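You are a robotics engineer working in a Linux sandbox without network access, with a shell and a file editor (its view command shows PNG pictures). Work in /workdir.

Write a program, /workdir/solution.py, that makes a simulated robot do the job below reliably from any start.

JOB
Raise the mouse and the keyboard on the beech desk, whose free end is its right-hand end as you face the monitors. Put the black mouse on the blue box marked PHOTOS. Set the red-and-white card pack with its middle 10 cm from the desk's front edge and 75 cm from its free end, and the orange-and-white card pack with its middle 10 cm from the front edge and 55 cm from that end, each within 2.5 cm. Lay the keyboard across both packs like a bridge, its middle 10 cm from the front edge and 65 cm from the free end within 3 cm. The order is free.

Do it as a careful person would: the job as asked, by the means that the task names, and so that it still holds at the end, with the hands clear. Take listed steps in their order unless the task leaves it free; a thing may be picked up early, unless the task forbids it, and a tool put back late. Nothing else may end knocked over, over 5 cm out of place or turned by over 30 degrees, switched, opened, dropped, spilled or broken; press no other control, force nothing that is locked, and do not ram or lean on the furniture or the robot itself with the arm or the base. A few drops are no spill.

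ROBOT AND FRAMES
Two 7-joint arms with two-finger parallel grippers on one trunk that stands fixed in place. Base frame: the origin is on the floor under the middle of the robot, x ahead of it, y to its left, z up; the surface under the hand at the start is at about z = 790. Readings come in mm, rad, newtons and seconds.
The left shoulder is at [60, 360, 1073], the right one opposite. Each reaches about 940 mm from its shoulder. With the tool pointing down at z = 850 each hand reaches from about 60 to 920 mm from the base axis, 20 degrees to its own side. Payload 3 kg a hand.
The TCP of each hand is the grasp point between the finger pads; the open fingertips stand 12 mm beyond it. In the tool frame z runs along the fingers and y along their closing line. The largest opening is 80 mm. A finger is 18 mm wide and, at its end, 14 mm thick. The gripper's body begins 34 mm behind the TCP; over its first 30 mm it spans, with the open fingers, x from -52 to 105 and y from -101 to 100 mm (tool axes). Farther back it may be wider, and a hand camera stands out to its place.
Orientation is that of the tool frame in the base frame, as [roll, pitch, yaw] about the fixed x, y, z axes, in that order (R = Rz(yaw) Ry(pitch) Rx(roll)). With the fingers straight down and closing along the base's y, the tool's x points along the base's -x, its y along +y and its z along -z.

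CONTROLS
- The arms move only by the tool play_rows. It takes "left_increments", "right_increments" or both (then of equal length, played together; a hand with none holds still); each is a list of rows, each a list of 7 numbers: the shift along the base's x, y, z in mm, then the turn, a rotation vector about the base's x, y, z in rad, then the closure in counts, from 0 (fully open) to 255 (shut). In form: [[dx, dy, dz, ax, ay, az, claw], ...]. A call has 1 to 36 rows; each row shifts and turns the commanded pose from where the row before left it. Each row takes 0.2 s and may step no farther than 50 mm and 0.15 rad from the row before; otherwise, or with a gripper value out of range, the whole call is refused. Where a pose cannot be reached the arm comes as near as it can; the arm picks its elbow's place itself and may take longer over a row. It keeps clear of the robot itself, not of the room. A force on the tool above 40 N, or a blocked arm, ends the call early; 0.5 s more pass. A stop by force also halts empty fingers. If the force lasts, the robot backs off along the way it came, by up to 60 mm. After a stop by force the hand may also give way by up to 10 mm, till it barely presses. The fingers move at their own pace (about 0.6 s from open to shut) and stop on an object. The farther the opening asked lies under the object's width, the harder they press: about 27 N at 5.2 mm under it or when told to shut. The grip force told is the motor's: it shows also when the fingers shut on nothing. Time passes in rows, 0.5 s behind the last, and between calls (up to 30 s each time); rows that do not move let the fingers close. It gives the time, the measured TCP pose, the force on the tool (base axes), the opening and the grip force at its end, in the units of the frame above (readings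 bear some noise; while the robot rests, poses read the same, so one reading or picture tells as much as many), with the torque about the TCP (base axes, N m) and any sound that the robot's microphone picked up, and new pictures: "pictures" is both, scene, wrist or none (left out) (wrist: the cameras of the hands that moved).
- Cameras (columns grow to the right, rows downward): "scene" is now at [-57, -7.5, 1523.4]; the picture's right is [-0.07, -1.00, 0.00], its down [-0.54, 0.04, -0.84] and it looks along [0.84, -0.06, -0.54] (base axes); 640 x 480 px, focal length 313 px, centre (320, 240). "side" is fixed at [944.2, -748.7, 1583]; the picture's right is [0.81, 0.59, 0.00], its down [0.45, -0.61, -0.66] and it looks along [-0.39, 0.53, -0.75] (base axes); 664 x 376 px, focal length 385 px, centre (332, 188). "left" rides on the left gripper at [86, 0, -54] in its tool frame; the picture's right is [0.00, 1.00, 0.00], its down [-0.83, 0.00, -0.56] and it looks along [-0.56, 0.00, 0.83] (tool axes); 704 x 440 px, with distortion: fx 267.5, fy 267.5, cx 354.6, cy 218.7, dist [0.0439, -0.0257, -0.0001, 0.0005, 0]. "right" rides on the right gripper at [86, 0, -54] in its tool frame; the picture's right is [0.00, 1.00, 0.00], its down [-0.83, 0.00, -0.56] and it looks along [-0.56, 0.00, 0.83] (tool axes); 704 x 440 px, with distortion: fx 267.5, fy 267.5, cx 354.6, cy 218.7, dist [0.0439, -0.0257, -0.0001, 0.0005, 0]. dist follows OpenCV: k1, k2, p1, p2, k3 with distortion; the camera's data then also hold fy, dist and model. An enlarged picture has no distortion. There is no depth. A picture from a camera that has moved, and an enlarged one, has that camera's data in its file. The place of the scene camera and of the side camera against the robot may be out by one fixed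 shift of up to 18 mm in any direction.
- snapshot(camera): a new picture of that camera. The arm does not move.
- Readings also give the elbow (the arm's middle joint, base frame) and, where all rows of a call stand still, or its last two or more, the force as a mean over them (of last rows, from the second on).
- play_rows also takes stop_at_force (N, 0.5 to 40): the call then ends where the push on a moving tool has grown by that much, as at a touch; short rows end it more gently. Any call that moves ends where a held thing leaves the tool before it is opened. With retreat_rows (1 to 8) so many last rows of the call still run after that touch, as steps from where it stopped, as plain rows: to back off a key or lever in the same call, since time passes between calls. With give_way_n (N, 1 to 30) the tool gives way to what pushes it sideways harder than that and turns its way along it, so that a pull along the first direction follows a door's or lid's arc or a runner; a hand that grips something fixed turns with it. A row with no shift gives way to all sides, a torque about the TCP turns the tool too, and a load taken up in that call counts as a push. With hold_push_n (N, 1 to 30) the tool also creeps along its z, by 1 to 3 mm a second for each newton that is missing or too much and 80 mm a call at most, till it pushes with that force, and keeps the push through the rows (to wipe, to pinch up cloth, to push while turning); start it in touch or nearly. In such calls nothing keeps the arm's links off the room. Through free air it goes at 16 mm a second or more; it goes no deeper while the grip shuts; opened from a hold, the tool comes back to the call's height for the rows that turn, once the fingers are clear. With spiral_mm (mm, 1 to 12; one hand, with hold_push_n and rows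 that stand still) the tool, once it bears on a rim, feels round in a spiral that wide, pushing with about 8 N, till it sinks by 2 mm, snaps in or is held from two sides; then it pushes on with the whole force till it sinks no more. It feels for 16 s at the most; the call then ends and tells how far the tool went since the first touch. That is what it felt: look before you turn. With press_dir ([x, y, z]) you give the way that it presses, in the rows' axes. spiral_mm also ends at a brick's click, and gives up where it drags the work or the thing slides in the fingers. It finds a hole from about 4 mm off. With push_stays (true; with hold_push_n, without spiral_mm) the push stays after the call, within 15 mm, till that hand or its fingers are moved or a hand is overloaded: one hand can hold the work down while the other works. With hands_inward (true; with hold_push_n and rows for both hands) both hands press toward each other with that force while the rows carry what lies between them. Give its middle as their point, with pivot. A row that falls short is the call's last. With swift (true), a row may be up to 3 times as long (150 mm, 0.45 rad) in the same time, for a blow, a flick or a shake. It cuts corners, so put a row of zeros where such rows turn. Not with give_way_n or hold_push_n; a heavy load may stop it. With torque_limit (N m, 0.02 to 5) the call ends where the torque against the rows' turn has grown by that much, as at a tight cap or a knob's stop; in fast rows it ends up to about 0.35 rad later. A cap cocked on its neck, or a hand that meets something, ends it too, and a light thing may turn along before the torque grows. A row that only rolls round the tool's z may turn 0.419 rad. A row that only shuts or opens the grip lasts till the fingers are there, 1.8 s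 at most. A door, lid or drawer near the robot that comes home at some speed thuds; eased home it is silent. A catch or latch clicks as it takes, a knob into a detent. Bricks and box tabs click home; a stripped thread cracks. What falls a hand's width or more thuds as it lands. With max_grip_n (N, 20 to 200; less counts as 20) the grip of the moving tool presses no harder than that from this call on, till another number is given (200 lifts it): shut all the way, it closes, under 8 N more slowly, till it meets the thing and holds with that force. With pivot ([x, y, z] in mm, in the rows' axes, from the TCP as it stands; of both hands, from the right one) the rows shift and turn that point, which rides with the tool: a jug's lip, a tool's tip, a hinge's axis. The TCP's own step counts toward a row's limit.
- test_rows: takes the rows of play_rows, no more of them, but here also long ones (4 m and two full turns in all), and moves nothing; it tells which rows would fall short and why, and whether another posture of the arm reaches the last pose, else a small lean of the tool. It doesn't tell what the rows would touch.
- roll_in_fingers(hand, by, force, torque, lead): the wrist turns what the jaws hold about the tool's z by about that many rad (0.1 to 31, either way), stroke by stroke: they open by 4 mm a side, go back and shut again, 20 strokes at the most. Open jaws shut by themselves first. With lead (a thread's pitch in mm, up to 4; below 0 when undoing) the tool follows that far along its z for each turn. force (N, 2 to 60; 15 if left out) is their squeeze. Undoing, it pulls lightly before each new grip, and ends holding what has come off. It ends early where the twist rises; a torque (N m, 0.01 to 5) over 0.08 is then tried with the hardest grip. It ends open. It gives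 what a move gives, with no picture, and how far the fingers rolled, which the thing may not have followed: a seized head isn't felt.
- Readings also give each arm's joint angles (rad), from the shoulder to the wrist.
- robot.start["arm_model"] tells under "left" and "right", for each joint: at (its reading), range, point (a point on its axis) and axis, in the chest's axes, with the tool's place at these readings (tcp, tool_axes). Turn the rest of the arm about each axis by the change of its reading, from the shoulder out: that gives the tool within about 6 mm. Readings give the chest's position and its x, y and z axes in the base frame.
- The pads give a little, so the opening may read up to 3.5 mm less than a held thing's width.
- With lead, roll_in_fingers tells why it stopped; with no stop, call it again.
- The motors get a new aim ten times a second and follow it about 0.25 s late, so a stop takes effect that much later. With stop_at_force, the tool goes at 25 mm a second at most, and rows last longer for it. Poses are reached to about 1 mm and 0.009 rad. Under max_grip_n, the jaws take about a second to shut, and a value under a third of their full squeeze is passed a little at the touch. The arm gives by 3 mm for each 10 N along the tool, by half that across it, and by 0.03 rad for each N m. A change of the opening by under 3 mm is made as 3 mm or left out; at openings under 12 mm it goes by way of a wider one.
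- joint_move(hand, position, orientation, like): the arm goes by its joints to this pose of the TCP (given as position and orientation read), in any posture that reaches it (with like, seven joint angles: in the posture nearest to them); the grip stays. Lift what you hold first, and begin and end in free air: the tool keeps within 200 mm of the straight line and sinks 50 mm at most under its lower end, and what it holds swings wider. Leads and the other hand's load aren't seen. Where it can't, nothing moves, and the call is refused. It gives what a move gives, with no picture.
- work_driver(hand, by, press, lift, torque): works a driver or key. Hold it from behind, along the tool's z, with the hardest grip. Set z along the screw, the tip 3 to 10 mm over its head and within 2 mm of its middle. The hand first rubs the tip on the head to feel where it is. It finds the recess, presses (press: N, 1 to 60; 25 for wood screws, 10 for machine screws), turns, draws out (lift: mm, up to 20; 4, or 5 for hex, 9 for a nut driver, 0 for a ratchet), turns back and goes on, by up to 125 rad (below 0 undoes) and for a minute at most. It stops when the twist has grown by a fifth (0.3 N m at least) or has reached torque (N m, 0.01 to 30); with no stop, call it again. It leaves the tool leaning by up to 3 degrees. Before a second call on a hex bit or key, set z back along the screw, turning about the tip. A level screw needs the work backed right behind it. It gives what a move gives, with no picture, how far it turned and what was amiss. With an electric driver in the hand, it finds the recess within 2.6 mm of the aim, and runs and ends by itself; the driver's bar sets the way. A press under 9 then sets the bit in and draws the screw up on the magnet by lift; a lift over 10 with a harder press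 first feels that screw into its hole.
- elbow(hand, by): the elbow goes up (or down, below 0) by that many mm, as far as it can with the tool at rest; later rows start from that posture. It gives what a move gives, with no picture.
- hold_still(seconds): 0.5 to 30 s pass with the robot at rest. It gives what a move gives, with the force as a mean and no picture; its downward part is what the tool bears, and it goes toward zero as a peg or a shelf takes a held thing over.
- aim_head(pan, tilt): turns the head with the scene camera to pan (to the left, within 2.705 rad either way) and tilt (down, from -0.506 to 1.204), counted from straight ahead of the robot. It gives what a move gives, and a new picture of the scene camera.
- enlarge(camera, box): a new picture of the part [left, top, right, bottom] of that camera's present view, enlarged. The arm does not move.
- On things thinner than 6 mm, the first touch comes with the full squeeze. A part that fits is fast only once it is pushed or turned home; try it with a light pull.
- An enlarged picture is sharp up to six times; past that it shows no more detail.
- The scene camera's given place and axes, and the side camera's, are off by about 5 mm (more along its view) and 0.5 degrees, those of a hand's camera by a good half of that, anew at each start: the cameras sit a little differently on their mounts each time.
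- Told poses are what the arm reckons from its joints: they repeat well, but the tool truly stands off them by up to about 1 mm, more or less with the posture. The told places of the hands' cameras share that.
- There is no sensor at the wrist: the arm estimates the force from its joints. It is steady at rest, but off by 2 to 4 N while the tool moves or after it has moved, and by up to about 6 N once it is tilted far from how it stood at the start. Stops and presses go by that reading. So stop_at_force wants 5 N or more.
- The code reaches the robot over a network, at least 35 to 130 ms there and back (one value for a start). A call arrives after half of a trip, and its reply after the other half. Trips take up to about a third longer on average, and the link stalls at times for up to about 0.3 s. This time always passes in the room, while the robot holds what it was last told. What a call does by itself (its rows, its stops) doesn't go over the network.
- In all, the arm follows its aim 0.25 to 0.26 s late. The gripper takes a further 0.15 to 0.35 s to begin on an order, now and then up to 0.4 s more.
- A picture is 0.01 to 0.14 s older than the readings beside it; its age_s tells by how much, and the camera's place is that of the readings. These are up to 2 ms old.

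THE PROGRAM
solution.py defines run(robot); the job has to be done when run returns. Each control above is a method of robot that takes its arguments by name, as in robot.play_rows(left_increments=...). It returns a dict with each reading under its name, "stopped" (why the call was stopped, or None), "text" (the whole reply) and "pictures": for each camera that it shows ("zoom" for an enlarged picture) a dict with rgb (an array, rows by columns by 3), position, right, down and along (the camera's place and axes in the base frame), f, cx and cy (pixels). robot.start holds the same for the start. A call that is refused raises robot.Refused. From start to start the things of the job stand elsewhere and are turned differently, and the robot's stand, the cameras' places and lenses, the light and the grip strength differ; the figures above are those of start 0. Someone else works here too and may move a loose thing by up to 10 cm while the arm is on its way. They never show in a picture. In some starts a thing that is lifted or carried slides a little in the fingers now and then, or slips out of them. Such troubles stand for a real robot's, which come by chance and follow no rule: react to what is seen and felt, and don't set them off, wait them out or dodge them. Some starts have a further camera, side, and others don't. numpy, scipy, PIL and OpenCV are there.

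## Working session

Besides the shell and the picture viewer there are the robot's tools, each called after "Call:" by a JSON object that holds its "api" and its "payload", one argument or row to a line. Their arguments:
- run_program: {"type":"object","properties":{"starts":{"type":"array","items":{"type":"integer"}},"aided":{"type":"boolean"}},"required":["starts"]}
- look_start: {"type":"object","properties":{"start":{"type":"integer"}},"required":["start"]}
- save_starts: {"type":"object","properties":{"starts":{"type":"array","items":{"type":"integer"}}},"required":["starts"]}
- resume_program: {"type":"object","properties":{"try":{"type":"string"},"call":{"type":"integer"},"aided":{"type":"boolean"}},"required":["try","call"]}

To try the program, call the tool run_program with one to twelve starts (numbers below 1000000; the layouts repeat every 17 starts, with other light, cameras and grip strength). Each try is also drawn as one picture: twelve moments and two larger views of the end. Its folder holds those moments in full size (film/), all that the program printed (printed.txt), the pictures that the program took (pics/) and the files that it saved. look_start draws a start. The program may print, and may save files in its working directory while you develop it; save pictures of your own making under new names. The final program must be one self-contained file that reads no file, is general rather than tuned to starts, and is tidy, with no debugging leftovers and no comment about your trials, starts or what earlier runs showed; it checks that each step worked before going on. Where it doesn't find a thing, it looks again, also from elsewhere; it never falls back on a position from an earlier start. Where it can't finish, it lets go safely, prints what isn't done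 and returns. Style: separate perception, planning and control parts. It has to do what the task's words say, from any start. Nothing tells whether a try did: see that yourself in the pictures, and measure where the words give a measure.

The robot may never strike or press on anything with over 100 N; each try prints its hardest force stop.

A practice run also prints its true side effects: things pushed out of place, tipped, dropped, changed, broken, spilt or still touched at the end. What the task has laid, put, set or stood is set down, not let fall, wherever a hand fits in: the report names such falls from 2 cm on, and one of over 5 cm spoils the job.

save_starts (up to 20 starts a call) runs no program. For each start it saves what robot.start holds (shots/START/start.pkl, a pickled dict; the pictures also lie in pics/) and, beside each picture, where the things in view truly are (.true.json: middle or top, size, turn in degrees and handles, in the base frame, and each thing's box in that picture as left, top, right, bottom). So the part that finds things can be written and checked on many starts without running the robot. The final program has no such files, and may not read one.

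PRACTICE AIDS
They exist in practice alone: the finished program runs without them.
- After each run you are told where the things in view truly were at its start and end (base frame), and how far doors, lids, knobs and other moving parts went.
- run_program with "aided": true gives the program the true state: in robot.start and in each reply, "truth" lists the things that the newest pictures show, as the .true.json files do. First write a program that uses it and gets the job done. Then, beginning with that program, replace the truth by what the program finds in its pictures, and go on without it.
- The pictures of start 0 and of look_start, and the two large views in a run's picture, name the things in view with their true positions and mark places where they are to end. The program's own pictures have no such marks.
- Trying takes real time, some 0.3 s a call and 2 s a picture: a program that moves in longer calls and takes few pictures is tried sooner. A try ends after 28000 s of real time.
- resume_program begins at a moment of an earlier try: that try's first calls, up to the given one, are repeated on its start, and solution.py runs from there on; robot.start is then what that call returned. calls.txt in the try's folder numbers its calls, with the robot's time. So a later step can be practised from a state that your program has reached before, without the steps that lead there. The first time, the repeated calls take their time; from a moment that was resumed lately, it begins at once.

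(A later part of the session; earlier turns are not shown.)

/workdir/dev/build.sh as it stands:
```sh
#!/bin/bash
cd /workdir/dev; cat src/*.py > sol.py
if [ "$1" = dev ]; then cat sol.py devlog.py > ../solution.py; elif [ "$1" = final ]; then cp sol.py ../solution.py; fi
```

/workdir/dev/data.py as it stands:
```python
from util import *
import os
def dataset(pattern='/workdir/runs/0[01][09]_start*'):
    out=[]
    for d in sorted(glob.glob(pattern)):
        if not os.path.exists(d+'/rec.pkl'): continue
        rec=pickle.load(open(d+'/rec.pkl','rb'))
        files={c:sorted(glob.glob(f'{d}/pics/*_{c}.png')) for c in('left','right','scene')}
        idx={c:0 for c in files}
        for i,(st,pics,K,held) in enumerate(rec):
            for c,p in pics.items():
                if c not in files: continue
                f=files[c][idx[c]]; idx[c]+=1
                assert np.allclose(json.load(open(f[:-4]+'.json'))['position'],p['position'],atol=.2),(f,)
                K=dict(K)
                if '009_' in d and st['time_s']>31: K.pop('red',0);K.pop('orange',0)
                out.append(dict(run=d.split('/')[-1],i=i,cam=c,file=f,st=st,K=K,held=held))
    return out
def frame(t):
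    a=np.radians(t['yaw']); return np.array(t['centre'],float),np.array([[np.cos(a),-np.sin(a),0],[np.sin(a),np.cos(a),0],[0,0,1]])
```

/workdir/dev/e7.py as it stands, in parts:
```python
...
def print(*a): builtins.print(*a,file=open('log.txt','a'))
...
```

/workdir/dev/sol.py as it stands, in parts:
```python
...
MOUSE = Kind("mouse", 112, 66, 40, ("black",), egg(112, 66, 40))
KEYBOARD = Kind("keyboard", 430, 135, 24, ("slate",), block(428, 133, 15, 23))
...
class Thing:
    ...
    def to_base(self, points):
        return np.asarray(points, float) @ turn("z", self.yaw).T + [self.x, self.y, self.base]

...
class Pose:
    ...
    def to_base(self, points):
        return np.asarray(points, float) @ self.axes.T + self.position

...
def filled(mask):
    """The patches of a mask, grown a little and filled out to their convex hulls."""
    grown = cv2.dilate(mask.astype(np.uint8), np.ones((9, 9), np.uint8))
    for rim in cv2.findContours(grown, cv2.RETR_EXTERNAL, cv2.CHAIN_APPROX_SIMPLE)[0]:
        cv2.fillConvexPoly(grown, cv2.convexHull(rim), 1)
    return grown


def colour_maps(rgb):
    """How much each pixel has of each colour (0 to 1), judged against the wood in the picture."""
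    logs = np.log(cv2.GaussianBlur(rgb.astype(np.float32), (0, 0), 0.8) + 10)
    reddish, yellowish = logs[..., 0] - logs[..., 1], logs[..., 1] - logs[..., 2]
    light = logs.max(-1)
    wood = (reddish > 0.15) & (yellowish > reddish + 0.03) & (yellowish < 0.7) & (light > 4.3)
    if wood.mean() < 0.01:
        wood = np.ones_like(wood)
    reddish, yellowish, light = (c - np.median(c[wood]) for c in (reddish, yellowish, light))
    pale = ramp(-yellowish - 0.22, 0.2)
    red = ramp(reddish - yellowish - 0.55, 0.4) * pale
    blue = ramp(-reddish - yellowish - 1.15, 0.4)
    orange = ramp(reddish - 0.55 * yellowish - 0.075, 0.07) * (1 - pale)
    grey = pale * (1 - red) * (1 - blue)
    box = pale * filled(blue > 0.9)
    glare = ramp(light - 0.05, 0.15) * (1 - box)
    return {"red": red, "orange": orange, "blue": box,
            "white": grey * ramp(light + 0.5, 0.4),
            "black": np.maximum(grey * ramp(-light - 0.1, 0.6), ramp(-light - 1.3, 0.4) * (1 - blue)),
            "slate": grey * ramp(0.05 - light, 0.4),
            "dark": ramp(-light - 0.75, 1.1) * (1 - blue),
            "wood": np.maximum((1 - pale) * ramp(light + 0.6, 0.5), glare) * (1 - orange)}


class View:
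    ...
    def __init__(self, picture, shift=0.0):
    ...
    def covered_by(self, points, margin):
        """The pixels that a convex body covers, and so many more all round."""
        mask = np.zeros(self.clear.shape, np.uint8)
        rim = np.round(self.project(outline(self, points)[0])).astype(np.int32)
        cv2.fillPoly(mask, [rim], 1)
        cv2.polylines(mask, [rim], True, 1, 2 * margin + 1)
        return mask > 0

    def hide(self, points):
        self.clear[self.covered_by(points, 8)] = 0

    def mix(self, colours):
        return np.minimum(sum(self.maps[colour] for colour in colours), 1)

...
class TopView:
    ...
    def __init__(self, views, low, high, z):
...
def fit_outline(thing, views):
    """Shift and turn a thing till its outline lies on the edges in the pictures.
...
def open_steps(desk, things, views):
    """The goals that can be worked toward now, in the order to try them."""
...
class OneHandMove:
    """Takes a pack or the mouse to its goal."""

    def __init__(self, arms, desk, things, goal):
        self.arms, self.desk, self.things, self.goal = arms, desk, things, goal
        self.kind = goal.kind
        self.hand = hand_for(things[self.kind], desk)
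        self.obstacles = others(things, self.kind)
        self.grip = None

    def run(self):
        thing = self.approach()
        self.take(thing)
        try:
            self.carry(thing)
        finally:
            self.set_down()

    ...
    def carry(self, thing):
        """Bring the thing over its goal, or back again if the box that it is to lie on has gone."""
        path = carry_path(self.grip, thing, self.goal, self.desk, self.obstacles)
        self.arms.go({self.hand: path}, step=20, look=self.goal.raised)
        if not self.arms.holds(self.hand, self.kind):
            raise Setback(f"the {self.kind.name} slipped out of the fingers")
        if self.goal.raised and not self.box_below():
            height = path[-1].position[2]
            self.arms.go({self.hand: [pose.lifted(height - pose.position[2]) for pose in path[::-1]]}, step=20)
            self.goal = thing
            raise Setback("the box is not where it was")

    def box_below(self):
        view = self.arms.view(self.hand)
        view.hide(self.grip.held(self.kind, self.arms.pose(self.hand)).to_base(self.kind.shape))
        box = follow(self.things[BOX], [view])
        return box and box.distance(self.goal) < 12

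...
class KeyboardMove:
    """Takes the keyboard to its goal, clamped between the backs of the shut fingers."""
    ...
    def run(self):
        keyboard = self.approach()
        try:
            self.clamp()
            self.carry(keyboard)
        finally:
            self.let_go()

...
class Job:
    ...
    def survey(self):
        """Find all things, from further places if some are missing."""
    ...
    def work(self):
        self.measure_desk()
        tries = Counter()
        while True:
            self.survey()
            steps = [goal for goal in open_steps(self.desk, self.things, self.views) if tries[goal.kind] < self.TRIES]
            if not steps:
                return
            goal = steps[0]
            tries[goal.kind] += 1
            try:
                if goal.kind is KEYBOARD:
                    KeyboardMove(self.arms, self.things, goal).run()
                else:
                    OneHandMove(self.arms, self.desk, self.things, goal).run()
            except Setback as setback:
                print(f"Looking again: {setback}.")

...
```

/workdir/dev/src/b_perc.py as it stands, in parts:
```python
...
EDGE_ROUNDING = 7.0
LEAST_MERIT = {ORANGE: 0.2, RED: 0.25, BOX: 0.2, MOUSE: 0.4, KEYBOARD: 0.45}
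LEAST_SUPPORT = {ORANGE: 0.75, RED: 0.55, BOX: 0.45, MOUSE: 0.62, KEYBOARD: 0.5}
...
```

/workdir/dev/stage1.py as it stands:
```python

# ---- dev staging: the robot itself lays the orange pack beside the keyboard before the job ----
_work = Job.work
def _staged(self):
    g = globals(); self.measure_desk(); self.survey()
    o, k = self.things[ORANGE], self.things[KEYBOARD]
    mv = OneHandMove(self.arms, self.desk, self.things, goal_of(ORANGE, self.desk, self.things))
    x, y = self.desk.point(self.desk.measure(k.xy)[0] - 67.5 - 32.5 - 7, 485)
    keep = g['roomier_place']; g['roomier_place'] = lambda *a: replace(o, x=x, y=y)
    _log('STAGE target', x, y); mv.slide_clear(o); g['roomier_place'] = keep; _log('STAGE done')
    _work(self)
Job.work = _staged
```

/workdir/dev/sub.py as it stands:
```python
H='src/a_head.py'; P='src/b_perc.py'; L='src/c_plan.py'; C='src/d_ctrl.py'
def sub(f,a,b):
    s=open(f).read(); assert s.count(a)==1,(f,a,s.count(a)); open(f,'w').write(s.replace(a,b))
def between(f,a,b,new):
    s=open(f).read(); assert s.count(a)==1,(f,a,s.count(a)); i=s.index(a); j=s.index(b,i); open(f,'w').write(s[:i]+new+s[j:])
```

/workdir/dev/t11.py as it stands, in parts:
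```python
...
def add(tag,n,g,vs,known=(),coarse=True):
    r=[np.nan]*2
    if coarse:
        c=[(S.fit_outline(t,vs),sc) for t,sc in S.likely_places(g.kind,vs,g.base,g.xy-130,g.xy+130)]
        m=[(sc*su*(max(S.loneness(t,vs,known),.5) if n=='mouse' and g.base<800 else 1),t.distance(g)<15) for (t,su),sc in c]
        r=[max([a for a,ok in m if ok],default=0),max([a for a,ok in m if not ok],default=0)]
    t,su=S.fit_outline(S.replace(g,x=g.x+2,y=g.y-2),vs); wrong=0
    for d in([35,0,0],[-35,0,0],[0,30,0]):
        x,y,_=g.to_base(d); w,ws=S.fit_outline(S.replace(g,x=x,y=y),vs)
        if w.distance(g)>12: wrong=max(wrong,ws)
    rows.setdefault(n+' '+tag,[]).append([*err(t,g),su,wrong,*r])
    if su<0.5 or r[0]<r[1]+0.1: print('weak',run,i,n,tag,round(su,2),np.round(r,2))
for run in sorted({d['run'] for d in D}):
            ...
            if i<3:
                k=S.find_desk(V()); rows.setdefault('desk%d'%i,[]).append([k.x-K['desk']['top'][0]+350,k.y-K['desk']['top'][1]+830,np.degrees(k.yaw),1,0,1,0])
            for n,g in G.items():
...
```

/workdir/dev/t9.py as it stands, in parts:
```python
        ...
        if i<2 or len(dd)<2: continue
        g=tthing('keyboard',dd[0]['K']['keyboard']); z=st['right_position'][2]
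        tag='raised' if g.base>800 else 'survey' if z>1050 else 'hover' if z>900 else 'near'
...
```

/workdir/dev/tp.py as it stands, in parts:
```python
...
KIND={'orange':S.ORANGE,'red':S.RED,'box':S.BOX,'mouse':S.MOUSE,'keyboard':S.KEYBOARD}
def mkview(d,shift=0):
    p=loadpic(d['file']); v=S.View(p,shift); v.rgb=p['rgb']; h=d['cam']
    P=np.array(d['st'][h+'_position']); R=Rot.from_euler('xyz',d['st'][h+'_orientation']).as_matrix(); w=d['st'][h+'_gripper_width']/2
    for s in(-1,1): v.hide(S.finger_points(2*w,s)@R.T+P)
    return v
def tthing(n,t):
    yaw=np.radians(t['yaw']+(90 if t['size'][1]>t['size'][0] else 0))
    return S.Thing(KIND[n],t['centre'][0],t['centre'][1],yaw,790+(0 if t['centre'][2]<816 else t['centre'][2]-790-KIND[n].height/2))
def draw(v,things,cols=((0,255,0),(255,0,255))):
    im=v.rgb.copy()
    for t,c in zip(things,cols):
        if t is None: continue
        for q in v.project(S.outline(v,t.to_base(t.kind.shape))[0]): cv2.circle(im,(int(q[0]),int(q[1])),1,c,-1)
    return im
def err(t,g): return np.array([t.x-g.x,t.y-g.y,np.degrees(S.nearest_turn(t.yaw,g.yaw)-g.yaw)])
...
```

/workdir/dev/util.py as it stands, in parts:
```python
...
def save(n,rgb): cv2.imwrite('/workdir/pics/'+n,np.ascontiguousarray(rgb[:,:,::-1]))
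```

Call:
{"api": "run_program", "payload": {
  "starts": [3],
  "aided": true
}}

```text
start 3: the program ran to its end; ended at 14 s after 6 calls; force stops 0; side effects: none; picture: runs/014_start3/film.png
truly, at the start (base frame, mm): computer mouse middle [830.0, -185.0, 810.0], turned -100.0 degrees; photo box middle [654.0, -344.0, 810.0], turned -49.0 degrees; flash card pack middle [620.0, 390.0, 801.0], turned 0.0 degrees; beech desk top [860.0, 270.0, 790.0], turned -90.0 degrees; flash card pack middle [635.0, -158.0, 801.0], turned 0.0 degrees; keyboard middle [770.0, 90.0, 803.0], turned -90.0 degrees; keyboard space key middle [727.0, 180.0, 818.0], slid to -0.0 (shut 0.0, open 2.0); keyboard key x middle [753.0, 245.0, 818.0], slid to -0.0 (shut 0.0, open 2.0); keyboard key c middle [753.0, 225.0, 818.0], slid to -0.0 (shut 0.0, open 2.0); keyboard key y middle [753.0, 264.0, 817.0], slid to -0.0 (shut 0.0, open 2.0); keyboard key v middle [753.0, 206.0, 818.0], slid to -0.0 (shut 0.0, open 2.0); keyboard key b middle [753.0, 186.0, 818.0], slid to -0.0 (shut 0.0, open 2.0); keyboard key n middle [753.0, 167.0, 818.0], slid to -0.0 (shut 0.0, open 2.0); keyboard key m middle [753.0, 147.0, 818.0], slid to -0.0 (shut 0.0, open 2.0); keyboard key d middle [775.0, 232.0, 818.0], slid to -0.0 (shut 0.0, open 2.0); keyboard key s middle [775.0, 252.0, 817.0], slid to -0.0 (shut 0.0, open 2.0)
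truly, at the end (base frame, mm): computer mouse middle [830.0, -185.0, 810.0], turned -100.0 degrees; photo box middle [654.0, -344.0, 810.0], turned -49.0 degrees; flash card pack middle [620.0, 390.0, 801.0], turned 0.0 degrees; beech desk top [860.0, 270.0, 790.0], turned -90.0 degrees; flash card pack middle [662.0, -92.0, 801.0], turned 1.0 degrees; keyboard middle [770.0, 90.0, 803.0], turned -90.0 degrees; keyboard minus key middle [736.0, -85.0, 820.0], slid to -0.0 (shut 0.0, open 2.0); keyboard right key middle [764.0, -85.0, 820.0], slid to -0.0 (shut 0.0, open 2.0); keyboard plus key middle [736.0, -45.0, 820.0], slid to -0.0 (shut 0.0, open 2.0); keyboard left key middle [764.0, -45.0, 820.0], slid to -0.0 (shut 0.0, open 2.0); keyboard down key middle [792.0, -85.0, 820.0], slid to -0.0 (shut 0.0, open 2.0); audio lead middle [776.0, -251.0, 792.0]; keyboard up key middle [792.0, -45.0, 820.0], slid to -0.0 (shut 0.0, open 2.0); keyboard end key middle [820.0, -85.0, 820.0], slid to -0.0 (shut 0.0, open 2.0); keyboard home key middle [820.0, -45.0, 820.0], slid to -0.0 (shut 0.0, open 2.0); keyboard escape key middle [820.0, 0.0, 820.0], slid to -0.0 (shut 0.0, open 2.0)
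truly, parts that move: keyboard space key slides from 0 (shut) to 2 (open) mm: -0 at the start, -0 to -0 on the way, -0 at the end; keyboard key x slides from 0 (shut) to 2 (open) mm: -0 at the start, -0 to -0 on the way, -0 at the end; keyboard key c slides from 0 (shut) to 2 (open) mm: -0 at the start, -0 to -0 on the way, -0 at the end; keyboard key y slides from 0 (shut) to 2 (open) mm: -0 at the start, -0 to -0 on the way, -0 at the end; keyboard key v slides from 0 (shut) to 2 (open) mm: -0 at the start, -0 to -0 on the way, -0 at the end; keyboard key b slides from 0 (shut) to 2 (open) mm: -0 at the start, -0 to -0 on the way, -0 at the end; keyboard key n slides from 0 (shut) to 2 (open) mm: -0 at the start, -0 to -0 on the way, -0 at the end; keyboard key m slides from 0 (shut) to 2 (open) mm: -0 at the start, -0 to -0 on the way, -0 at the end
Giving up: the fingertips did not find the top of the orange-and-white pack.
Not done: orange-and-white pack, red-and-white pack, mouse, keyboard.
```

```bash
cd /workdir/dev && tail -8 /workdir/runs/014_start3/log.txt | cut -c1-220
```

```text
   find_things keyboard(767.9 89.9 91 z790) err(-2.1 -0.1 0.6) box(653.8 -344.3 130 z790) err(-0.2 -0.3 -0.6) orange(635.6 -158.0 90 z790) err(0.6 0.0 -0.1) red(618.6 389.2 90 z790) err(-1.4 -0.8 0.2) mouse(830.9 -186.5 
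STAGE target 661.4454296407245 -74.69157962159454
#4 play_rows t=10.5 r n10 [ 635.9 -158.3  846. ] w0 F[0.0, 1.5, 1.4] [] 
   moved orange [635.0, -158.0, 801.0] 0.0 -> [652.0, -117.0, 801.0] 0.0 tilt 0
#5 play_rows t=12.7 r n8 [ 636.1 -158.4  815.8] w0 F[-0.7, 1.7, 0.4] ['stop_at_force'] 
   moved orange [652.0, -117.0, 801.0] 0.0 -> [662.0, -92.0, 801.0] 1.0 tilt 0
!! SETBACK the fingertips did not find the top of the orange-and-white pack
#6 play_rows t=14.2 r n5 [ 636.6 -158.8  914.6] w0 F[0.1, 0.8, -0.3] [] 
```

```bash
cd /workdir/dev && ./build.sh dev
```

```text
(no output)
```

Call:
{"api": "run_program", "payload": {
  "starts": [3],
  "aided": true
}}

```text
start 3: the program ran to its end; ended at 200 s after 78 calls; force stops 0; side effects: none; picture: runs/015_start3/film.png
truly, at the start (base frame, mm): computer mouse middle [830.0, -185.0, 810.0], turned -100.0 degrees; photo box middle [654.0, -344.0, 810.0], turned -49.0 degrees; flash card pack middle [620.0, 390.0, 801.0], turned 0.0 degrees; beech desk top [860.0, 270.0, 790.0], turned -90.0 degrees; flash card pack middle [635.0, -158.0, 801.0], turned 0.0 degrees; keyboard middle [770.0, 90.0, 803.0], turned -90.0 degrees; keyboard space key middle [727.0, 180.0, 818.0], slid to -0.0 (shut 0.0, open 2.0); keyboard key x middle [753.0, 245.0, 818.0], slid to -0.0 (shut 0.0, open 2.0); keyboard key c middle [753.0, 225.0, 818.0], slid to -0.0 (shut 0.0, open 2.0); keyboard key y middle [753.0, 264.0, 817.0], slid to -0.0 (shut 0.0, open 2.0); keyboard key v middle [753.0, 206.0, 818.0], slid to -0.0 (shut 0.0, open 2.0); keyboard key b middle [753.0, 186.0, 818.0], slid to -0.0 (shut 0.0, open 2.0); keyboard key n middle [753.0, 167.0, 818.0], slid to -0.0 (shut 0.0, open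 2.0); keyboard key m middle [753.0, 147.0, 818.0], slid to -0.0 (shut 0.0, open 2.0); keyboard key d middle [775.0, 232.0, 818.0], slid to -0.0 (shut 0.0, open 2.0); keyboard key s middle [775.0, 252.0, 817.0], slid to -0.0 (shut 0.0, open 2.0)
truly, at the end (base frame, mm): computer mouse middle [831.0, -179.0, 810.0], turned -97.0 degrees; photo box middle [654.0, -344.0, 810.0], turned -49.0 degrees; flash card pack middle [608.0, 188.0, 801.0], turned 0.0 degrees; beech desk top [860.0, 270.0, 790.0], turned -90.0 degrees; flash card pack middle [609.0, -12.0, 801.0], turned 1.0 degrees; keyboard middle [770.0, 90.0, 803.0], turned -90.0 degrees; keyboard key y middle [753.0, 264.0, 817.0], slid to -0.0 (shut 0.0, open 2.0); keyboard key x middle [753.0, 245.0, 818.0], slid to -0.0 (shut 0.0, open 2.0); keyboard key c middle [753.0, 225.0, 818.0], slid to -0.0 (shut 0.0, open 2.0); keyboard key a middle [775.0, 271.0, 817.0], slid to -0.0 (shut 0.0, open 2.0); keyboard space key middle [727.0, 180.0, 818.0], slid to -0.0 (shut 0.0, open 2.0); keyboard key v middle [753.0, 206.0, 818.0], slid to -0.0 (shut 0.0, open 2.0); keyboard key s middle [775.0, 252.0, 817.0], slid to -0.0 (shut 0.0, open 2.0); keyboard key d middle [775.0, 232.0, 818.0], slid to -0.0 (shut 0.0, open 2.0); keyboard key b middle [753.0, 186.0, 818.0], slid to -0.0 (shut 0.0, open 2.0); keyboard key q middle [798.0, 278.0, 817.0], slid to -0.0 (shut 0.0, open 2.0)
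truly, parts that move: keyboard space key slides from 0 (shut) to 2 (open) mm: -0 at the start, -0 to -0 on the way, -0 at the end; keyboard key x slides from 0 (shut) to 2 (open) mm: -0 at the start, -0 to -0 on the way, -0 at the end; keyboard key c slides from 0 (shut) to 2 (open) mm: -0 at the start, -0 to -0 on the way, -0 at the end; keyboard key y slides from 0 (shut) to 2 (open) mm: -0 at the start, -0 to -0 on the way, -0 at the end; keyboard key v slides from 0 (shut) to 2 (open) mm: -0 at the start, -0 to -0 on the way, -0 at the end; keyboard key b slides from 0 (shut) to 2 (open) mm: -0 at the start, -0 to -0 on the way, -0 at the end; keyboard key n slides from 0 (shut) to 2 (open) mm: -0 at the start, -0 to -0 on the way, -0 at the end; keyboard key m slides from 0 (shut) to 2 (open) mm: -0 at the start, -0 to -0 on the way, -0 at the end
Looking again: the box is not where it was.
Looking again: the box is not where it was.
Looking again: the box is not where it was.
Looking again: the box is not where it was.
Looking again: the box is not where it was.
Not done: mouse, keyboard.
```

```bash
cd /workdir/dev && L=/workdir/runs/015_start3/log.txt; grep -n "SETBACK" $L | head -2; grep -v "^ test\|loneness\|clamp_room" $L | awk '/SETBACK/{n++} n<1' | grep -v "fit_outline.*sup 0.[0-4].*sc $" | cut -c1-165 | tail -75; grep -B4 "SETBACK" $L | grep "fit_outline"
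```

```text
106:!! SETBACK the box is not where it was
146:!! SETBACK the box is not where it was
#0 start t=0.0 [] 
#1 play_rows t=1.4 l n4 [ 519.9  300.3 1100.3] w80 F[0.2, 0.8, 0.8] r n4 [ 519.4 -300.  1100.1] w80 F[-0.3, 2.4, 0.6] ['pictures'] 
   find_desk 507.0 -563.2 0.2 true [ 510. -560.]
   camera_shift -0.7
   camera_shift 1.1
#2 play_rows t=3.3 l n3 [ 574.   317.2 1098.8] w80 F[-0.9, 0.7, -1.1] r n3 [ 577.1 -273.2 1099.7] w80 F[-2.1, -0.2, 0.3] ['pictures'] 
   find_desk 511.5 -560.2 0.2 true [ 510. -560.]
#3 play_rows t=4.6 l n1 [ 578.3  319.4 1101.6] w80 F[-0.9, 0.9, -1.2] r n1 [ 579.9 -269.5 1100.2] w80 F[-0.8, -0.1, 0.1] ['pictures'] 
   fit_outline keyboard(767.9 89.8 91 z790) err(-2.1 -0.2 0.5) sup 0.96 sc [0.95, 0.7, 0.68]
   fit_outline box(654.0 -344.4 130 z790) err(0.0 -0.4 -0.7) sup 0.99 sc [1.0]
   fit_outline orange(635.7 -158.1 90 z790) err(0.7 -0.1 -0.2) sup 0.97 sc [0.75]
   fit_outline red(618.5 389.1 90 z790) err(-1.5 -0.9 0.2) sup 0.98 sc [0.71]
   fit_outline mouse(626.1 -303.8 26 z830) err(-203.9 -118.8 36.0) sup 0.44 sc [0.1]
   fit_outline mouse(831.0 -186.7 169 z790) err(1.0 -1.7 -1.0) sup 0.84 sc [0.82, 0.61, 0.56]
   fit_outline mouse(880.4 -325.8 178 z790) err(50.4 -140.8 7.8) sup 0.64 sc 
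   fit_outline mouse(904.2 -438.6 156 z790) err(74.2 -253.6 -13.7) sup 0.71 sc 
   find_things keyboard(767.9 89.8 91 z790) err(-2.1 -0.2 0.5) box(654.0 -344.4 130 z790) err(0.0 -0.4 -0.7) orange(635.7 -158.1 90 z790) err(0.7 -0.1 -0.2) red(618.
   open_steps ['orange(609.5 -9.9 90 z790)', 'red(608.8 190.1 90 z790)', 'mouse(654.0 -344.4 130 z830)']
   grip_choices 56 (['0.00', '0.00', '15.00', '80.00'], 90, 90, 'room 8.5')
#5 play_rows t=10.9 r n14 [ 636.  -157.8  914.7] w80 F[-1.0, 1.2, 0.2] ['pictures'] 
   fit_outline orange(635.7 -156.8 90 z790) err(0.7 1.2 -0.2) sup 1.00 sc [0.83]
#6 play_rows t=12.3 r n3 [ 636.  -156.9  850.7] w80 F[-0.6, 0.6, 0.2] ['pictures'] 
   fit_outline orange(635.6 -155.6 90 z790) err(0.6 2.4 -0.3) sup 1.00 sc 
#7 play_rows t=14.9 r n10 [ 635.1 -155.8  805.2] w80 F[-0.6, 0.6, 1.7] ['stop_at_force'] 
#8 play_rows t=16.4 r n1 [ 635.  -155.8  805.1] w64 F[-1.07, 0.83, 1.13] ['max_grip_n'] 
#9 play_rows t=19.0 r n10 [610.5 -10.  816.7] w64 F[-1.0, 0.7, -0.8] [] 
   moved orange [635.0, -158.0, 801.0] 0.0 -> [610.0, -12.0, 813.0] 1.0 tilt 0
#10 play_rows t=20.7 r n5 [610.8  -9.7 804.8] w64 F[-1.5, 0.6, 2.0] ['stop_at_force'] stopped in row 5 (right hand): the force on the tool changed by as much as was 
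   moved orange [610.0, -12.0, 813.0] 1.0 -> [610.0, -12.0, 801.0] 1.0 tilt 0
#11 play_rows t=21.6 r n1 [610.3  -9.8 804.8] w80 F[-1.14, 1.04, 1.63] ['max_grip_n'] 
#12 play_rows t=23.4 r n6 [609.9 -10.  914.9] w80 F[-0.3, 1.0, -0.5] [] 
#13 play_rows t=26.8 l n14 [ 578.7  320.1 1100.1] w80 F[0.9, 1.4, 0.3] r n14 [ 580.7 -270.4 1100.6] w80 F[-0.9, 1.6, -0.9] ['pictures'] 
   fit_outline keyboard(767.9 90.0 91 z790) err(-2.1 0.0 0.6) sup 0.94 sc [0.95, 0.7, 0.68]
   fit_outline box(653.7 -344.4 130 z790) err(-0.3 -0.4 -0.5) sup 0.99 sc [1.0]
   fit_outline orange(609.9 -11.4 91 z790) err(0.9 0.6 -0.4) sup 0.98 sc [0.7]
   fit_outline red(618.7 389.1 90 z790) err(-1.3 -0.9 0.2) sup 0.98 sc [0.7]
   fit_outline mouse(831.0 -186.7 169 z790) err(1.0 -1.7 -1.1) sup 0.84 sc [0.82, 0.62, 0.56]
   fit_outline mouse(879.7 -325.4 178 z790) err(49.7 -140.4 8.2) sup 0.64 sc 
   fit_outline mouse(903.2 -437.6 158 z790) err(73.2 -252.6 -12.1) sup 0.72 sc 
   find_things keyboard(767.9 90.0 91 z790) err(-2.1 0.0 0.6) box(653.7 -344.4 130 z790) err(-0.3 -0.4 -0.5) orange(609.9 -11.4 91 z790) err(0.9 0.6 -0.4) red(618.7 
   open_steps ['red(608.8 190.1 90 z790)', 'mouse(653.7 -344.4 130 z830)']
   grip_choices 56 (['0.00', '0.00', '15.00', '80.00'], -90, -90, 'room 8.5')
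#15 play_rows t=33.9 l n14 [619.1 388.5 915.5] w80 F[0.1, 0.1, -0.1] ['pictures'] 
   fit_outline red(620.1 391.5 90 z790) err(0.1 1.5 0.3) sup 1.00 sc [0.72]
#16 play_rows t=35.4 l n3 [620.  391.5 850.3] w80 F[1.3, 0.4, -0.5] ['pictures'] 
   fit_outline red(619.4 391.2 -90 z790) err(-0.6 1.2 -0.4) sup 0.86 sc 
#17 play_rows t=38.0 l n10 [619.  391.1 804.6] w80 F[-0.4, 1.8, 0.2] ['stop_at_force'] 
#18 play_rows t=39.8 l n1 [619.1 391.8 804.6] w64 F[-0.21, 1.71, 0.26] ['max_grip_n'] 
#19 play_rows t=43.0 l n13 [608.6 189.4 816.9] w64 F[0.3, 1.1, -0.8] [] 
   moved red [619.0, 391.0, 801.0] 0.0 -> [609.0, 188.0, 813.0] 0.0 tilt 0
#20 play_rows t=44.7 l n5 [609.1 189.3 804.5] w64 F[-0.1, -0.6, -1.6] ['stop_at_force'] stopped in row 5 (left hand): the force on the tool changed by as much as was
   moved red [609.0, 188.0, 813.0] 0.0 -> [609.0, 188.0, 801.0] 0.0 tilt 0
#21 play_rows t=45.8 l n1 [608.4 189.4 804.4] w80 F[-0.37, -0.46, -1.18] ['max_grip_n'] 
#22 play_rows t=47.6 l n6 [607.6 189.8 914.6] w80 F[0.7, -0.1, -0.9] [] 
#23 play_rows t=51.0 l n14 [ 578.9  319.4 1100.3] w80 F[0.7, 1.6, 0.2] r n14 [ 581.  -270.4 1100. ] w80 F[-1.5, 1.5, 0.4] ['pictures'] 
   fit_outline keyboard(767.2 89.7 91 z790) err(-2.8 -0.3 0.7) sup 0.93 sc [0.95, 0.7, 0.68]
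   fit_outline box(653.8 -344.3 130 z790) err(-0.2 -0.3 -0.7) sup 0.99 sc [1.0]
   fit_outline orange(609.4 -11.5 91 z790) err(0.4 0.5 -0.3) sup 0.98 sc [0.68]
   fit_outline red(606.9 188.1 91 z790) err(-1.1 0.1 1.2) sup 0.99 sc [0.65]
   fit_outline mouse(830.8 -186.6 169 z790) err(0.8 -1.6 -1.3) sup 0.82 sc [0.82, 0.61, 0.57]
   fit_outline mouse(879.4 -325.3 178 z790) err(49.4 -140.3 7.7) sup 0.63 sc 
   fit_outline mouse(903.5 -437.7 158 z790) err(73.5 -252.7 -12.5) sup 0.74 sc 
   find_things keyboard(767.2 89.7 91 z790) err(-2.8 -0.3 0.7) box(653.8 -344.3 130 z790) err(-0.2 -0.3 -0.7) orange(609.4 -11.5 91 z790) err(0.4 0.5 -0.3) red(606.9
   open_steps ['mouse(653.8 -344.3 130 z830)']
   grip_choices 68 (['0.35', '0.00', '24.00', '75.00'], -11, -50, 'room 5.5')
#25 play_rows t=56.6 r n10 [ 793.4 -178.6  917.5] w75 F[-0.6, 0.6, 1.3] ['pictures'] 
   fit_outline mouse(834.2 -185.7 170 z790) err(4.2 -0.7 -0.1) sup 0.93 sc [0.86, 0.59, 0.56]
#26 play_rows t=58.0 r n3 [ 819.4 -183.4  856.5] w75 F[0.2, 0.3, 1.6] ['pictures'] 
   fit_outline mouse(835.3 -185.5 -10 z790) err(5.3 -0.5 0.2) sup 0.94 sc 
#27 play_rows t=60.6 r n10 [ 834.8 -185.7  813.6] w75 F[0.4, 0.2, 0.2] ['stop_at_force'] 
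#28 play_rows t=62.4 r n1 [ 834.8 -185.7  813.7] w65 F[0.43, 0.28, 0.2] ['max_grip_n'] 
#29 play_rows t=67.4 r n22 [ 654.7 -344.2  861.3] w65 F[0.4, 1.2, -1.5] ['pictures'] 
   moved mouse [830.0, -185.0, 810.0] -100.0 -> [651.0, -341.0, 857.0] -140.0 tilt 0
#30 play_rows t=71.6 r n18 [ 834.7 -184.9  861.1] w65 F[-1.1, 0.9, -0.5] [] 
   moved mouse [651.0, -341.0, 857.0] -140.0 -> [830.0, -184.0, 857.0] -101.0 tilt 1
   fit_outline box(671.5 -344.7 139 z790) err(17.5 -0.7 7.6) sup 0.33 sc 
   fit_outline box(671.1 -345.2 138 z790) err(17.1 -1.2 6.6) sup 0.26 sc 
   fit_outline box(669.9 -345.9 136 z790) err(15.9 -1.9 4.7) sup 0.28 sc 
   fit_outline box(658.0 -345.7 133 z790) err(4.0 -1.7 2.2) sup 0.30 sc 
   fit_outline box(657.9 -345.4 133 z790) err(3.9 -1.4 1.8) sup 0.30 sc 
```

```bash
cd /workdir/dev && cat > t17.py <<'E'
from tp import *
D=dataset(sys.argv[1]); ims=[]
for d in D:
    if d['cam']!='right': continue
    st=d['st']; K=d['K']
    if not(55<st['right_gripper_width']<70 and K['mouse']['centre'][2]>845 and st['right_position'][2]<880): continue
    v=mkview(d); m=S.replace(tthing('mouse',K['mouse']),base=K['mouse']['centre'][2]-20); v.hide(m.to_base(S.MOUSE.shape)); g=tthing('box',K['box']); t,s=S.fit_outline(g,[v]); print(d['run'],d['i'],round(s,2),err(t,g).round(1))
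    if len(ims)<int(sys.argv[2]): ims.append(np.hstack([draw(v,[g,t]),(np.dstack([v.mix(('blue',))*200+40]*3)*(0.3+.7*v.clear[...,None])).astype(np.uint8)]))
save('m.png',np.vstack(ims))
E
python t17.py '/workdir/runs/01[35]_start*' 1 >/dev/null; python t17.py '/workdir/runs/015_start*' 2; cp /workdir/pics/m.png /workdir/pics/m2.png;  python t17.py '/workdir/runs/013_start*' 1
```

```text
015_start3 12 0.32 [16.7 -1.7  7. ]
015_start3 16 0.28 [16.3 -1.9  6.4]
015_start3 20 0.29 [15.4 -2.4  4.6]
015_start3 24 0.3 [ 3.4 -2.1  2.4]
015_start3 28 0.19 [11.5 -9.1  4.9]
013_start117 12 0.94 [-1.7 -1.8  0.3]
013_start118 12 0.98 [2.1 0.2 0.1]
013_start119 15 0.98 [-1.8  2.6 -0.3]
013_start120 18 0.99 [-2.8 -2.1 -0. ]
013_start121 12 0.99 [-0.  -1.1  0.3]
013_start122 15 0.78 [ 0.2 -1.5  0.3]
013_start123 13 0.99 [-0.6 -1.6  0.6]
013_start124 18 0.92 [ 1.6 -0.3  0.2]
013_start125 15 0.98 [-0.2 -0.4  0.1]
013_start126 15 0.82 [-0.7 -6.9 -1.3]
013_start127 12 0.97 [-0.1  2.3  0.7]
013_start128 16 0.98 [ 4.4 -3.7 -0.4]
```

View /workdir/pics/m2.png

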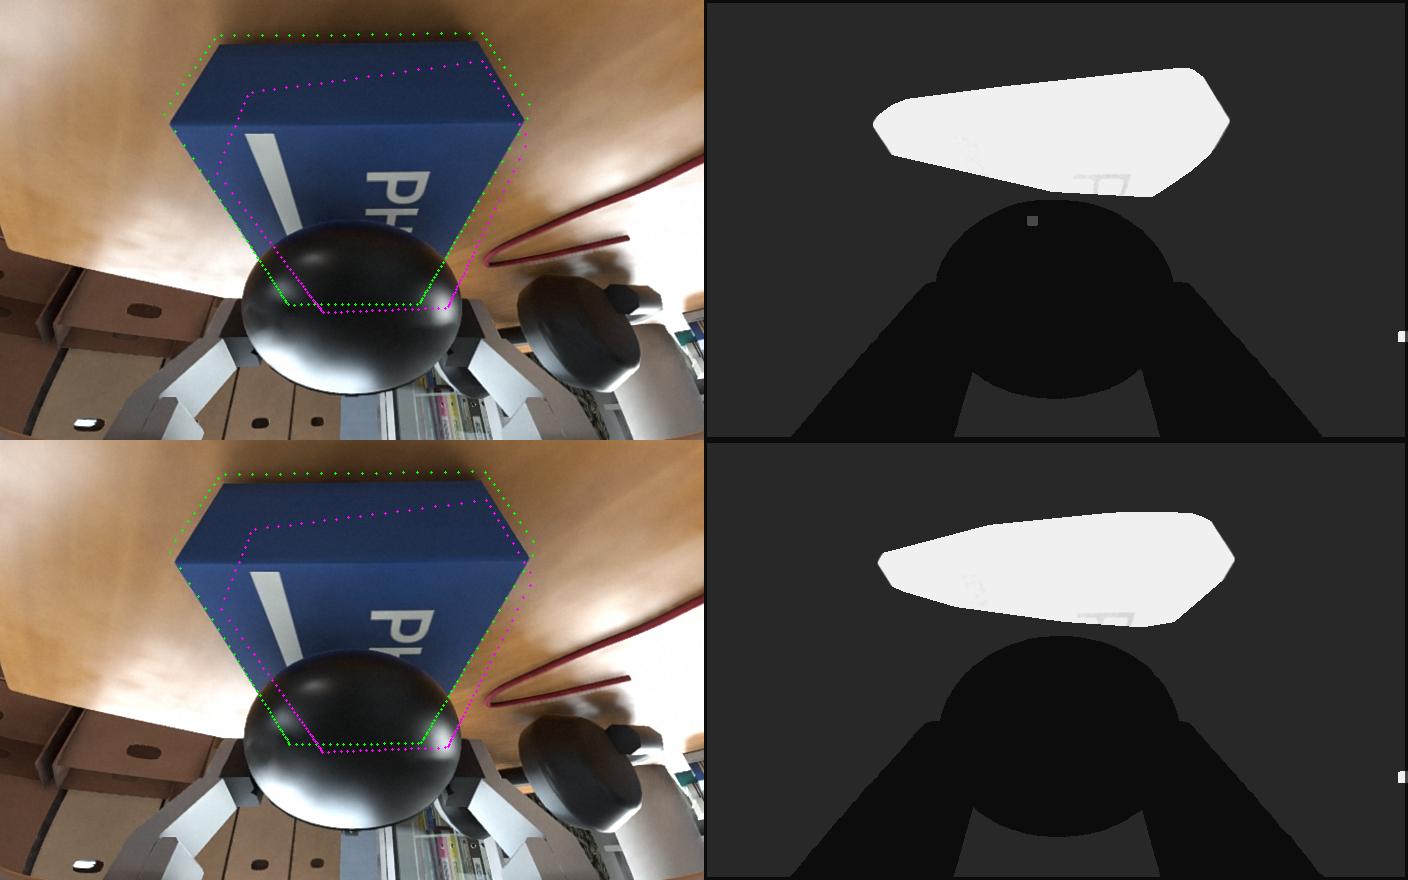

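```bash
cd /workdir/dev && cat > t18.py <<'E'
from tp import *
D=dataset('/workdir/runs/01[1235]_start*'); R=[]
for d in D[::2]:
    if d['cam']=='scene' or d['i']==0: continue
    v=mkview(d); K=d['K']; logs=np.log(cv2.GaussianBlur(v.rgb.astype(np.float32),(0,0),0.8)+10); r,y=logs[...,0]-logs[...,1],logs[...,1]-logs[...,2]; l=logs.max(-1)
    w=(r>.15)&(y>r+.03)&(y<.7)&(l>4.3); ref=np.median((r+y)[w]); a=-(r+y); ref2=np.percentile((r+y)[w],80)
    def mask(n):
        t=S.replace(tthing(n,K[n]),base=K[n]['centre'][2]-KIND[n].height/2)
        if ((t.to_base(t.kind.shape)-v.position)@v.axes[2]).min()<30: return np.zeros(l.shape,bool)
        return v.covered_by(t.to_base(t.kind.shape),0)&(v.clear>0)
    er=lambda m:cv2.erode(m.astype(np.uint8),np.ones((13,13),np.uint8))>0
    mm=mask('mouse'); b=er(mask('box')&~mm); k=er(mask('keyboard')); m=er(mm)
    b&=l<np.percentile(l[b],70) if b.sum() else b
    q=lambda m,p:np.percentile(a[m],p) if m.sum()>500 else np.nan
    R.append([ref,ref2,q(b,15),q(k,99),q(m,99)])
R=np.array(R); np.set_printoptions(precision=2,suppress=True)
print('ref',np.percentile(R[:,0],[0,5,50,95,100]),'ref80',np.percentile(R[:,1],[0,5,50,95,100]))
for n,f in(('abs',0*R[:,0]),('half',R[:,0]/2),('rel',R[:,0]),('rel80',R[:,1])):
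    print(n,'box low',np.nanpercentile(R[:,2]+f,[0,2,10,50]),'keyboard high',np.nanpercentile(R[:,3]+f,[50,90,100]),'mouse high',np.nanpercentile(R[:,4]+f,[50,90,100]))
E
python t18.py
```

```text
ref [0.55 0.65 0.76 0.86 0.97] ref80 [0.67 0.71 0.81 0.92 1.01]
abs box low [0.12 0.13 0.43 0.65] keyboard high [0.1  0.19 0.28] mouse high [0.09 0.17 0.91]
half box low [0.45 0.46 0.89 1.02] keyboard high [0.48 0.53 0.65] mouse high [0.47 0.51 1.27]
rel box low [0.77 0.78 1.19 1.39] keyboard high [0.86 0.89 1.02] mouse high [0.85 0.9  1.63]
rel80 box low [0.84 0.86 1.29 1.44] keyboard high [0.91 0.94 1.07] mouse high [0.9  0.94 1.68]
```

```bash
cd /workdir/dev && python - <<'E'
from sub import *
sub(P,'filled(blue > 0.9)','filled(blue > 0.4)')
sub(C,'''    def __init__(self, arms, desk, things, goal):
        self.arms, self.desk, self.things, self.goal = arms, desk, things, goal
''','''    def __init__(self, arms, desk, things, goal, check_box):
        self.arms, self.desk, self.things, self.goal = arms, desk, things, goal
        self.check_box = check_box and goal.raised
''')
sub(C,'look=self.goal.raised)','look=self.check_box)')
sub(C,'if self.goal.raised and not self.box_below():','if self.check_box and not self.box_below():')
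between(C,'''        tries = Counter()''','''            except Setback''','''        tries = Counter()
        while True:
            self.survey()
            steps = open_steps(self.desk, self.things, self.views)
            goal = next((step for step in steps if tries[step.kind, step.raised] < self.TRIES), None)
            if not goal:
                return
            tries[goal.kind, goal.raised] += 1
            try:
                if goal.kind is KEYBOARD:
                    KeyboardMove(self.arms, self.things, goal).run()
                else:
                    early = tries[goal.kind, goal.raised] <= 2
                    OneHandMove(self.arms, self.desk, self.things, goal, check_box=early).run()
''')
E
sed -i 's/goal_of(ORANGE, self.desk, self.things))/goal_of(ORANGE, self.desk, self.things), False)/' stage1.py; ./build.sh; python t17.py '/workdir/runs/01[1235]_start*' 1 | awk '{printf "%s ",$3}'; echo; sed -i 's/k=S.find_desk(V()); rows/k=S.find_desk(V()) or S.Desk(0,0,0); rows/; s/if su<0.5 or r\[0\]<r\[1\]+0.1: print/if tag not in("held","at set-down") and (su<0.62 or r[0]<r[1]+0.2): print/; s/add(.at set-down.,.box.,G\[.box.\],vs)/add("at set-down","box",G["box"],vs,coarse=False)/' t11.py; timeout 560 python t11.py '/workdir/runs/01[35]_start*'
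```

```text
0.98 0.95 0.0 0.98 0.98 0.98 0.98 0.87 0.93 0.93 0.98 0.98 0.99 0.99 0.98 0.99 0.98 0.98 0.82 0.97 0.98 0.98 0.98 0.98 0.96 0.98 
weak 013_start119 8 red near 0.02 [nan nan]
weak 013_start123 2 keyboard survey 0.5 [0.42 0.08]
weak 013_start128 2 keyboard survey 0.57 [0.49 0.13]
box at set-down      17 mean [ 0.3 -1.1  0. ] max [2.8 7.  1.5] sup>=0.82 wrong<=0.13 | merit>=nan false<=nan
box survey           13 mean [-0.9 -0.6 -0.2] max [4.8 1.5 1.2] sup>=0.75 wrong<=0.02 | merit>=0.68 false<=0.00
box survey under     12 mean [-2.9 -0.3 -0.1] max [6.1 2.  1.4] sup>=0.79 wrong<=0.07 | merit>=nan false<=nan
desk1                13 mean [-4.2 -2.6  0.1] max [ 8.5 10.   0.4] sup>=1.00 wrong<=0.00 | merit>=1.00 false<=0.00
desk2                13 mean [-2.3 -2.8  0. ] max [12.5  8.9  0.4] sup>=1.00 wrong<=0.00 | merit>=1.00 false<=0.00
keyboard hover       12 mean [-0.3 -0.2  0.2] max [3.  1.5 1.4] sup>=0.86 wrong<=0.04 | merit>=0.77 false<=0.01
keyboard near        12 mean [-0.1  0.3  0.1] max [3.  1.  0.8] sup>=0.86 wrong<=0.13 | merit>=nan false<=nan
keyboard survey      13 mean [-2.6 -1.6  0.3] max [9.1 6.2 1.4] sup>=0.50 wrong<=0.21 | merit>=0.42 false<=0.15
keyboard survey up   12 mean [-2.7 -1.2 -0.1] max [4.9 2.7 1.1] sup>=0.88 wrong<=0.05 | merit>=0.84 false<=0.35
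mouse held           17 mean [1.8 1.9 7.9] max [13.7  9.9 25.8] sup>=0.54 wrong<=0.61 | merit>=nan false<=nan
mouse hover          19 mean [ 2.5 -0.5 -0.5] max [6.4 2.1 1.3] sup>=0.79 wrong<=0.38 | merit>=0.55 false<=0.31
mouse near           19 mean [ 3.4 -0.7 -0.5] max [7.  2.7 4.4] sup>=0.85 wrong<=0.48 | merit>=nan false<=nan
mouse survey         15 mean [ 0.5 -1.2 -1. ] max [5.6 2.7 3.4] sup>=0.67 wrong<=0.48 | merit>=0.46 false<=0.16
mouse survey up      12 mean [-1.7 -0.6  0.4] max [5.  3.1 1.1] sup>=0.81 wrong<=0.62 | merit>=0.57 false<=0.25
orange hover         20 mean [ 0.4 -0.7  0. ] max [2.6 4.6 0.7] sup>=1.00 wrong<=0.71 | merit>=0.63 false<=0.00
orange near          17 mean [-0.4  1.1  0. ] max [9.5 7.8 0.5] sup>=0.95 wrong<=0.68 | merit>=nan false<=nan
orange survey        27 mean [-0.8  0.1 -0.1] max [5.8 3.8 0.8] sup>=0.67 wrong<=0.53 | merit>=0.40 false<=0.00
red hover            15 mean [ 0.2 -0.5  0. ] max [1.3 4.  0.5] sup>=0.92 wrong<=0.23 | merit>=0.65 false<=0.00
red near             14 mean [ 0.2 -2.  -0.5] max [ 1.3 17.4  5.3] sup>=0.02 wrong<=0.82 | merit>=nan false<=nan
red survey           26 mean [-0.2 -1.   0.2] max [5.1 4.  1.6] sup>=0.89 wrong<=0.06 | merit>=0.50 false<=0.00
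```

```bash
cd /workdir/dev && sed -i 's/MOUSE: 0.4, KEYBOARD: 0.45}/MOUSE: 0.36, KEYBOARD: 0.4}/' src/b_perc.py
./build.sh dev; cat stage1.py >> ../solution.py
```

```text
(no output)
```

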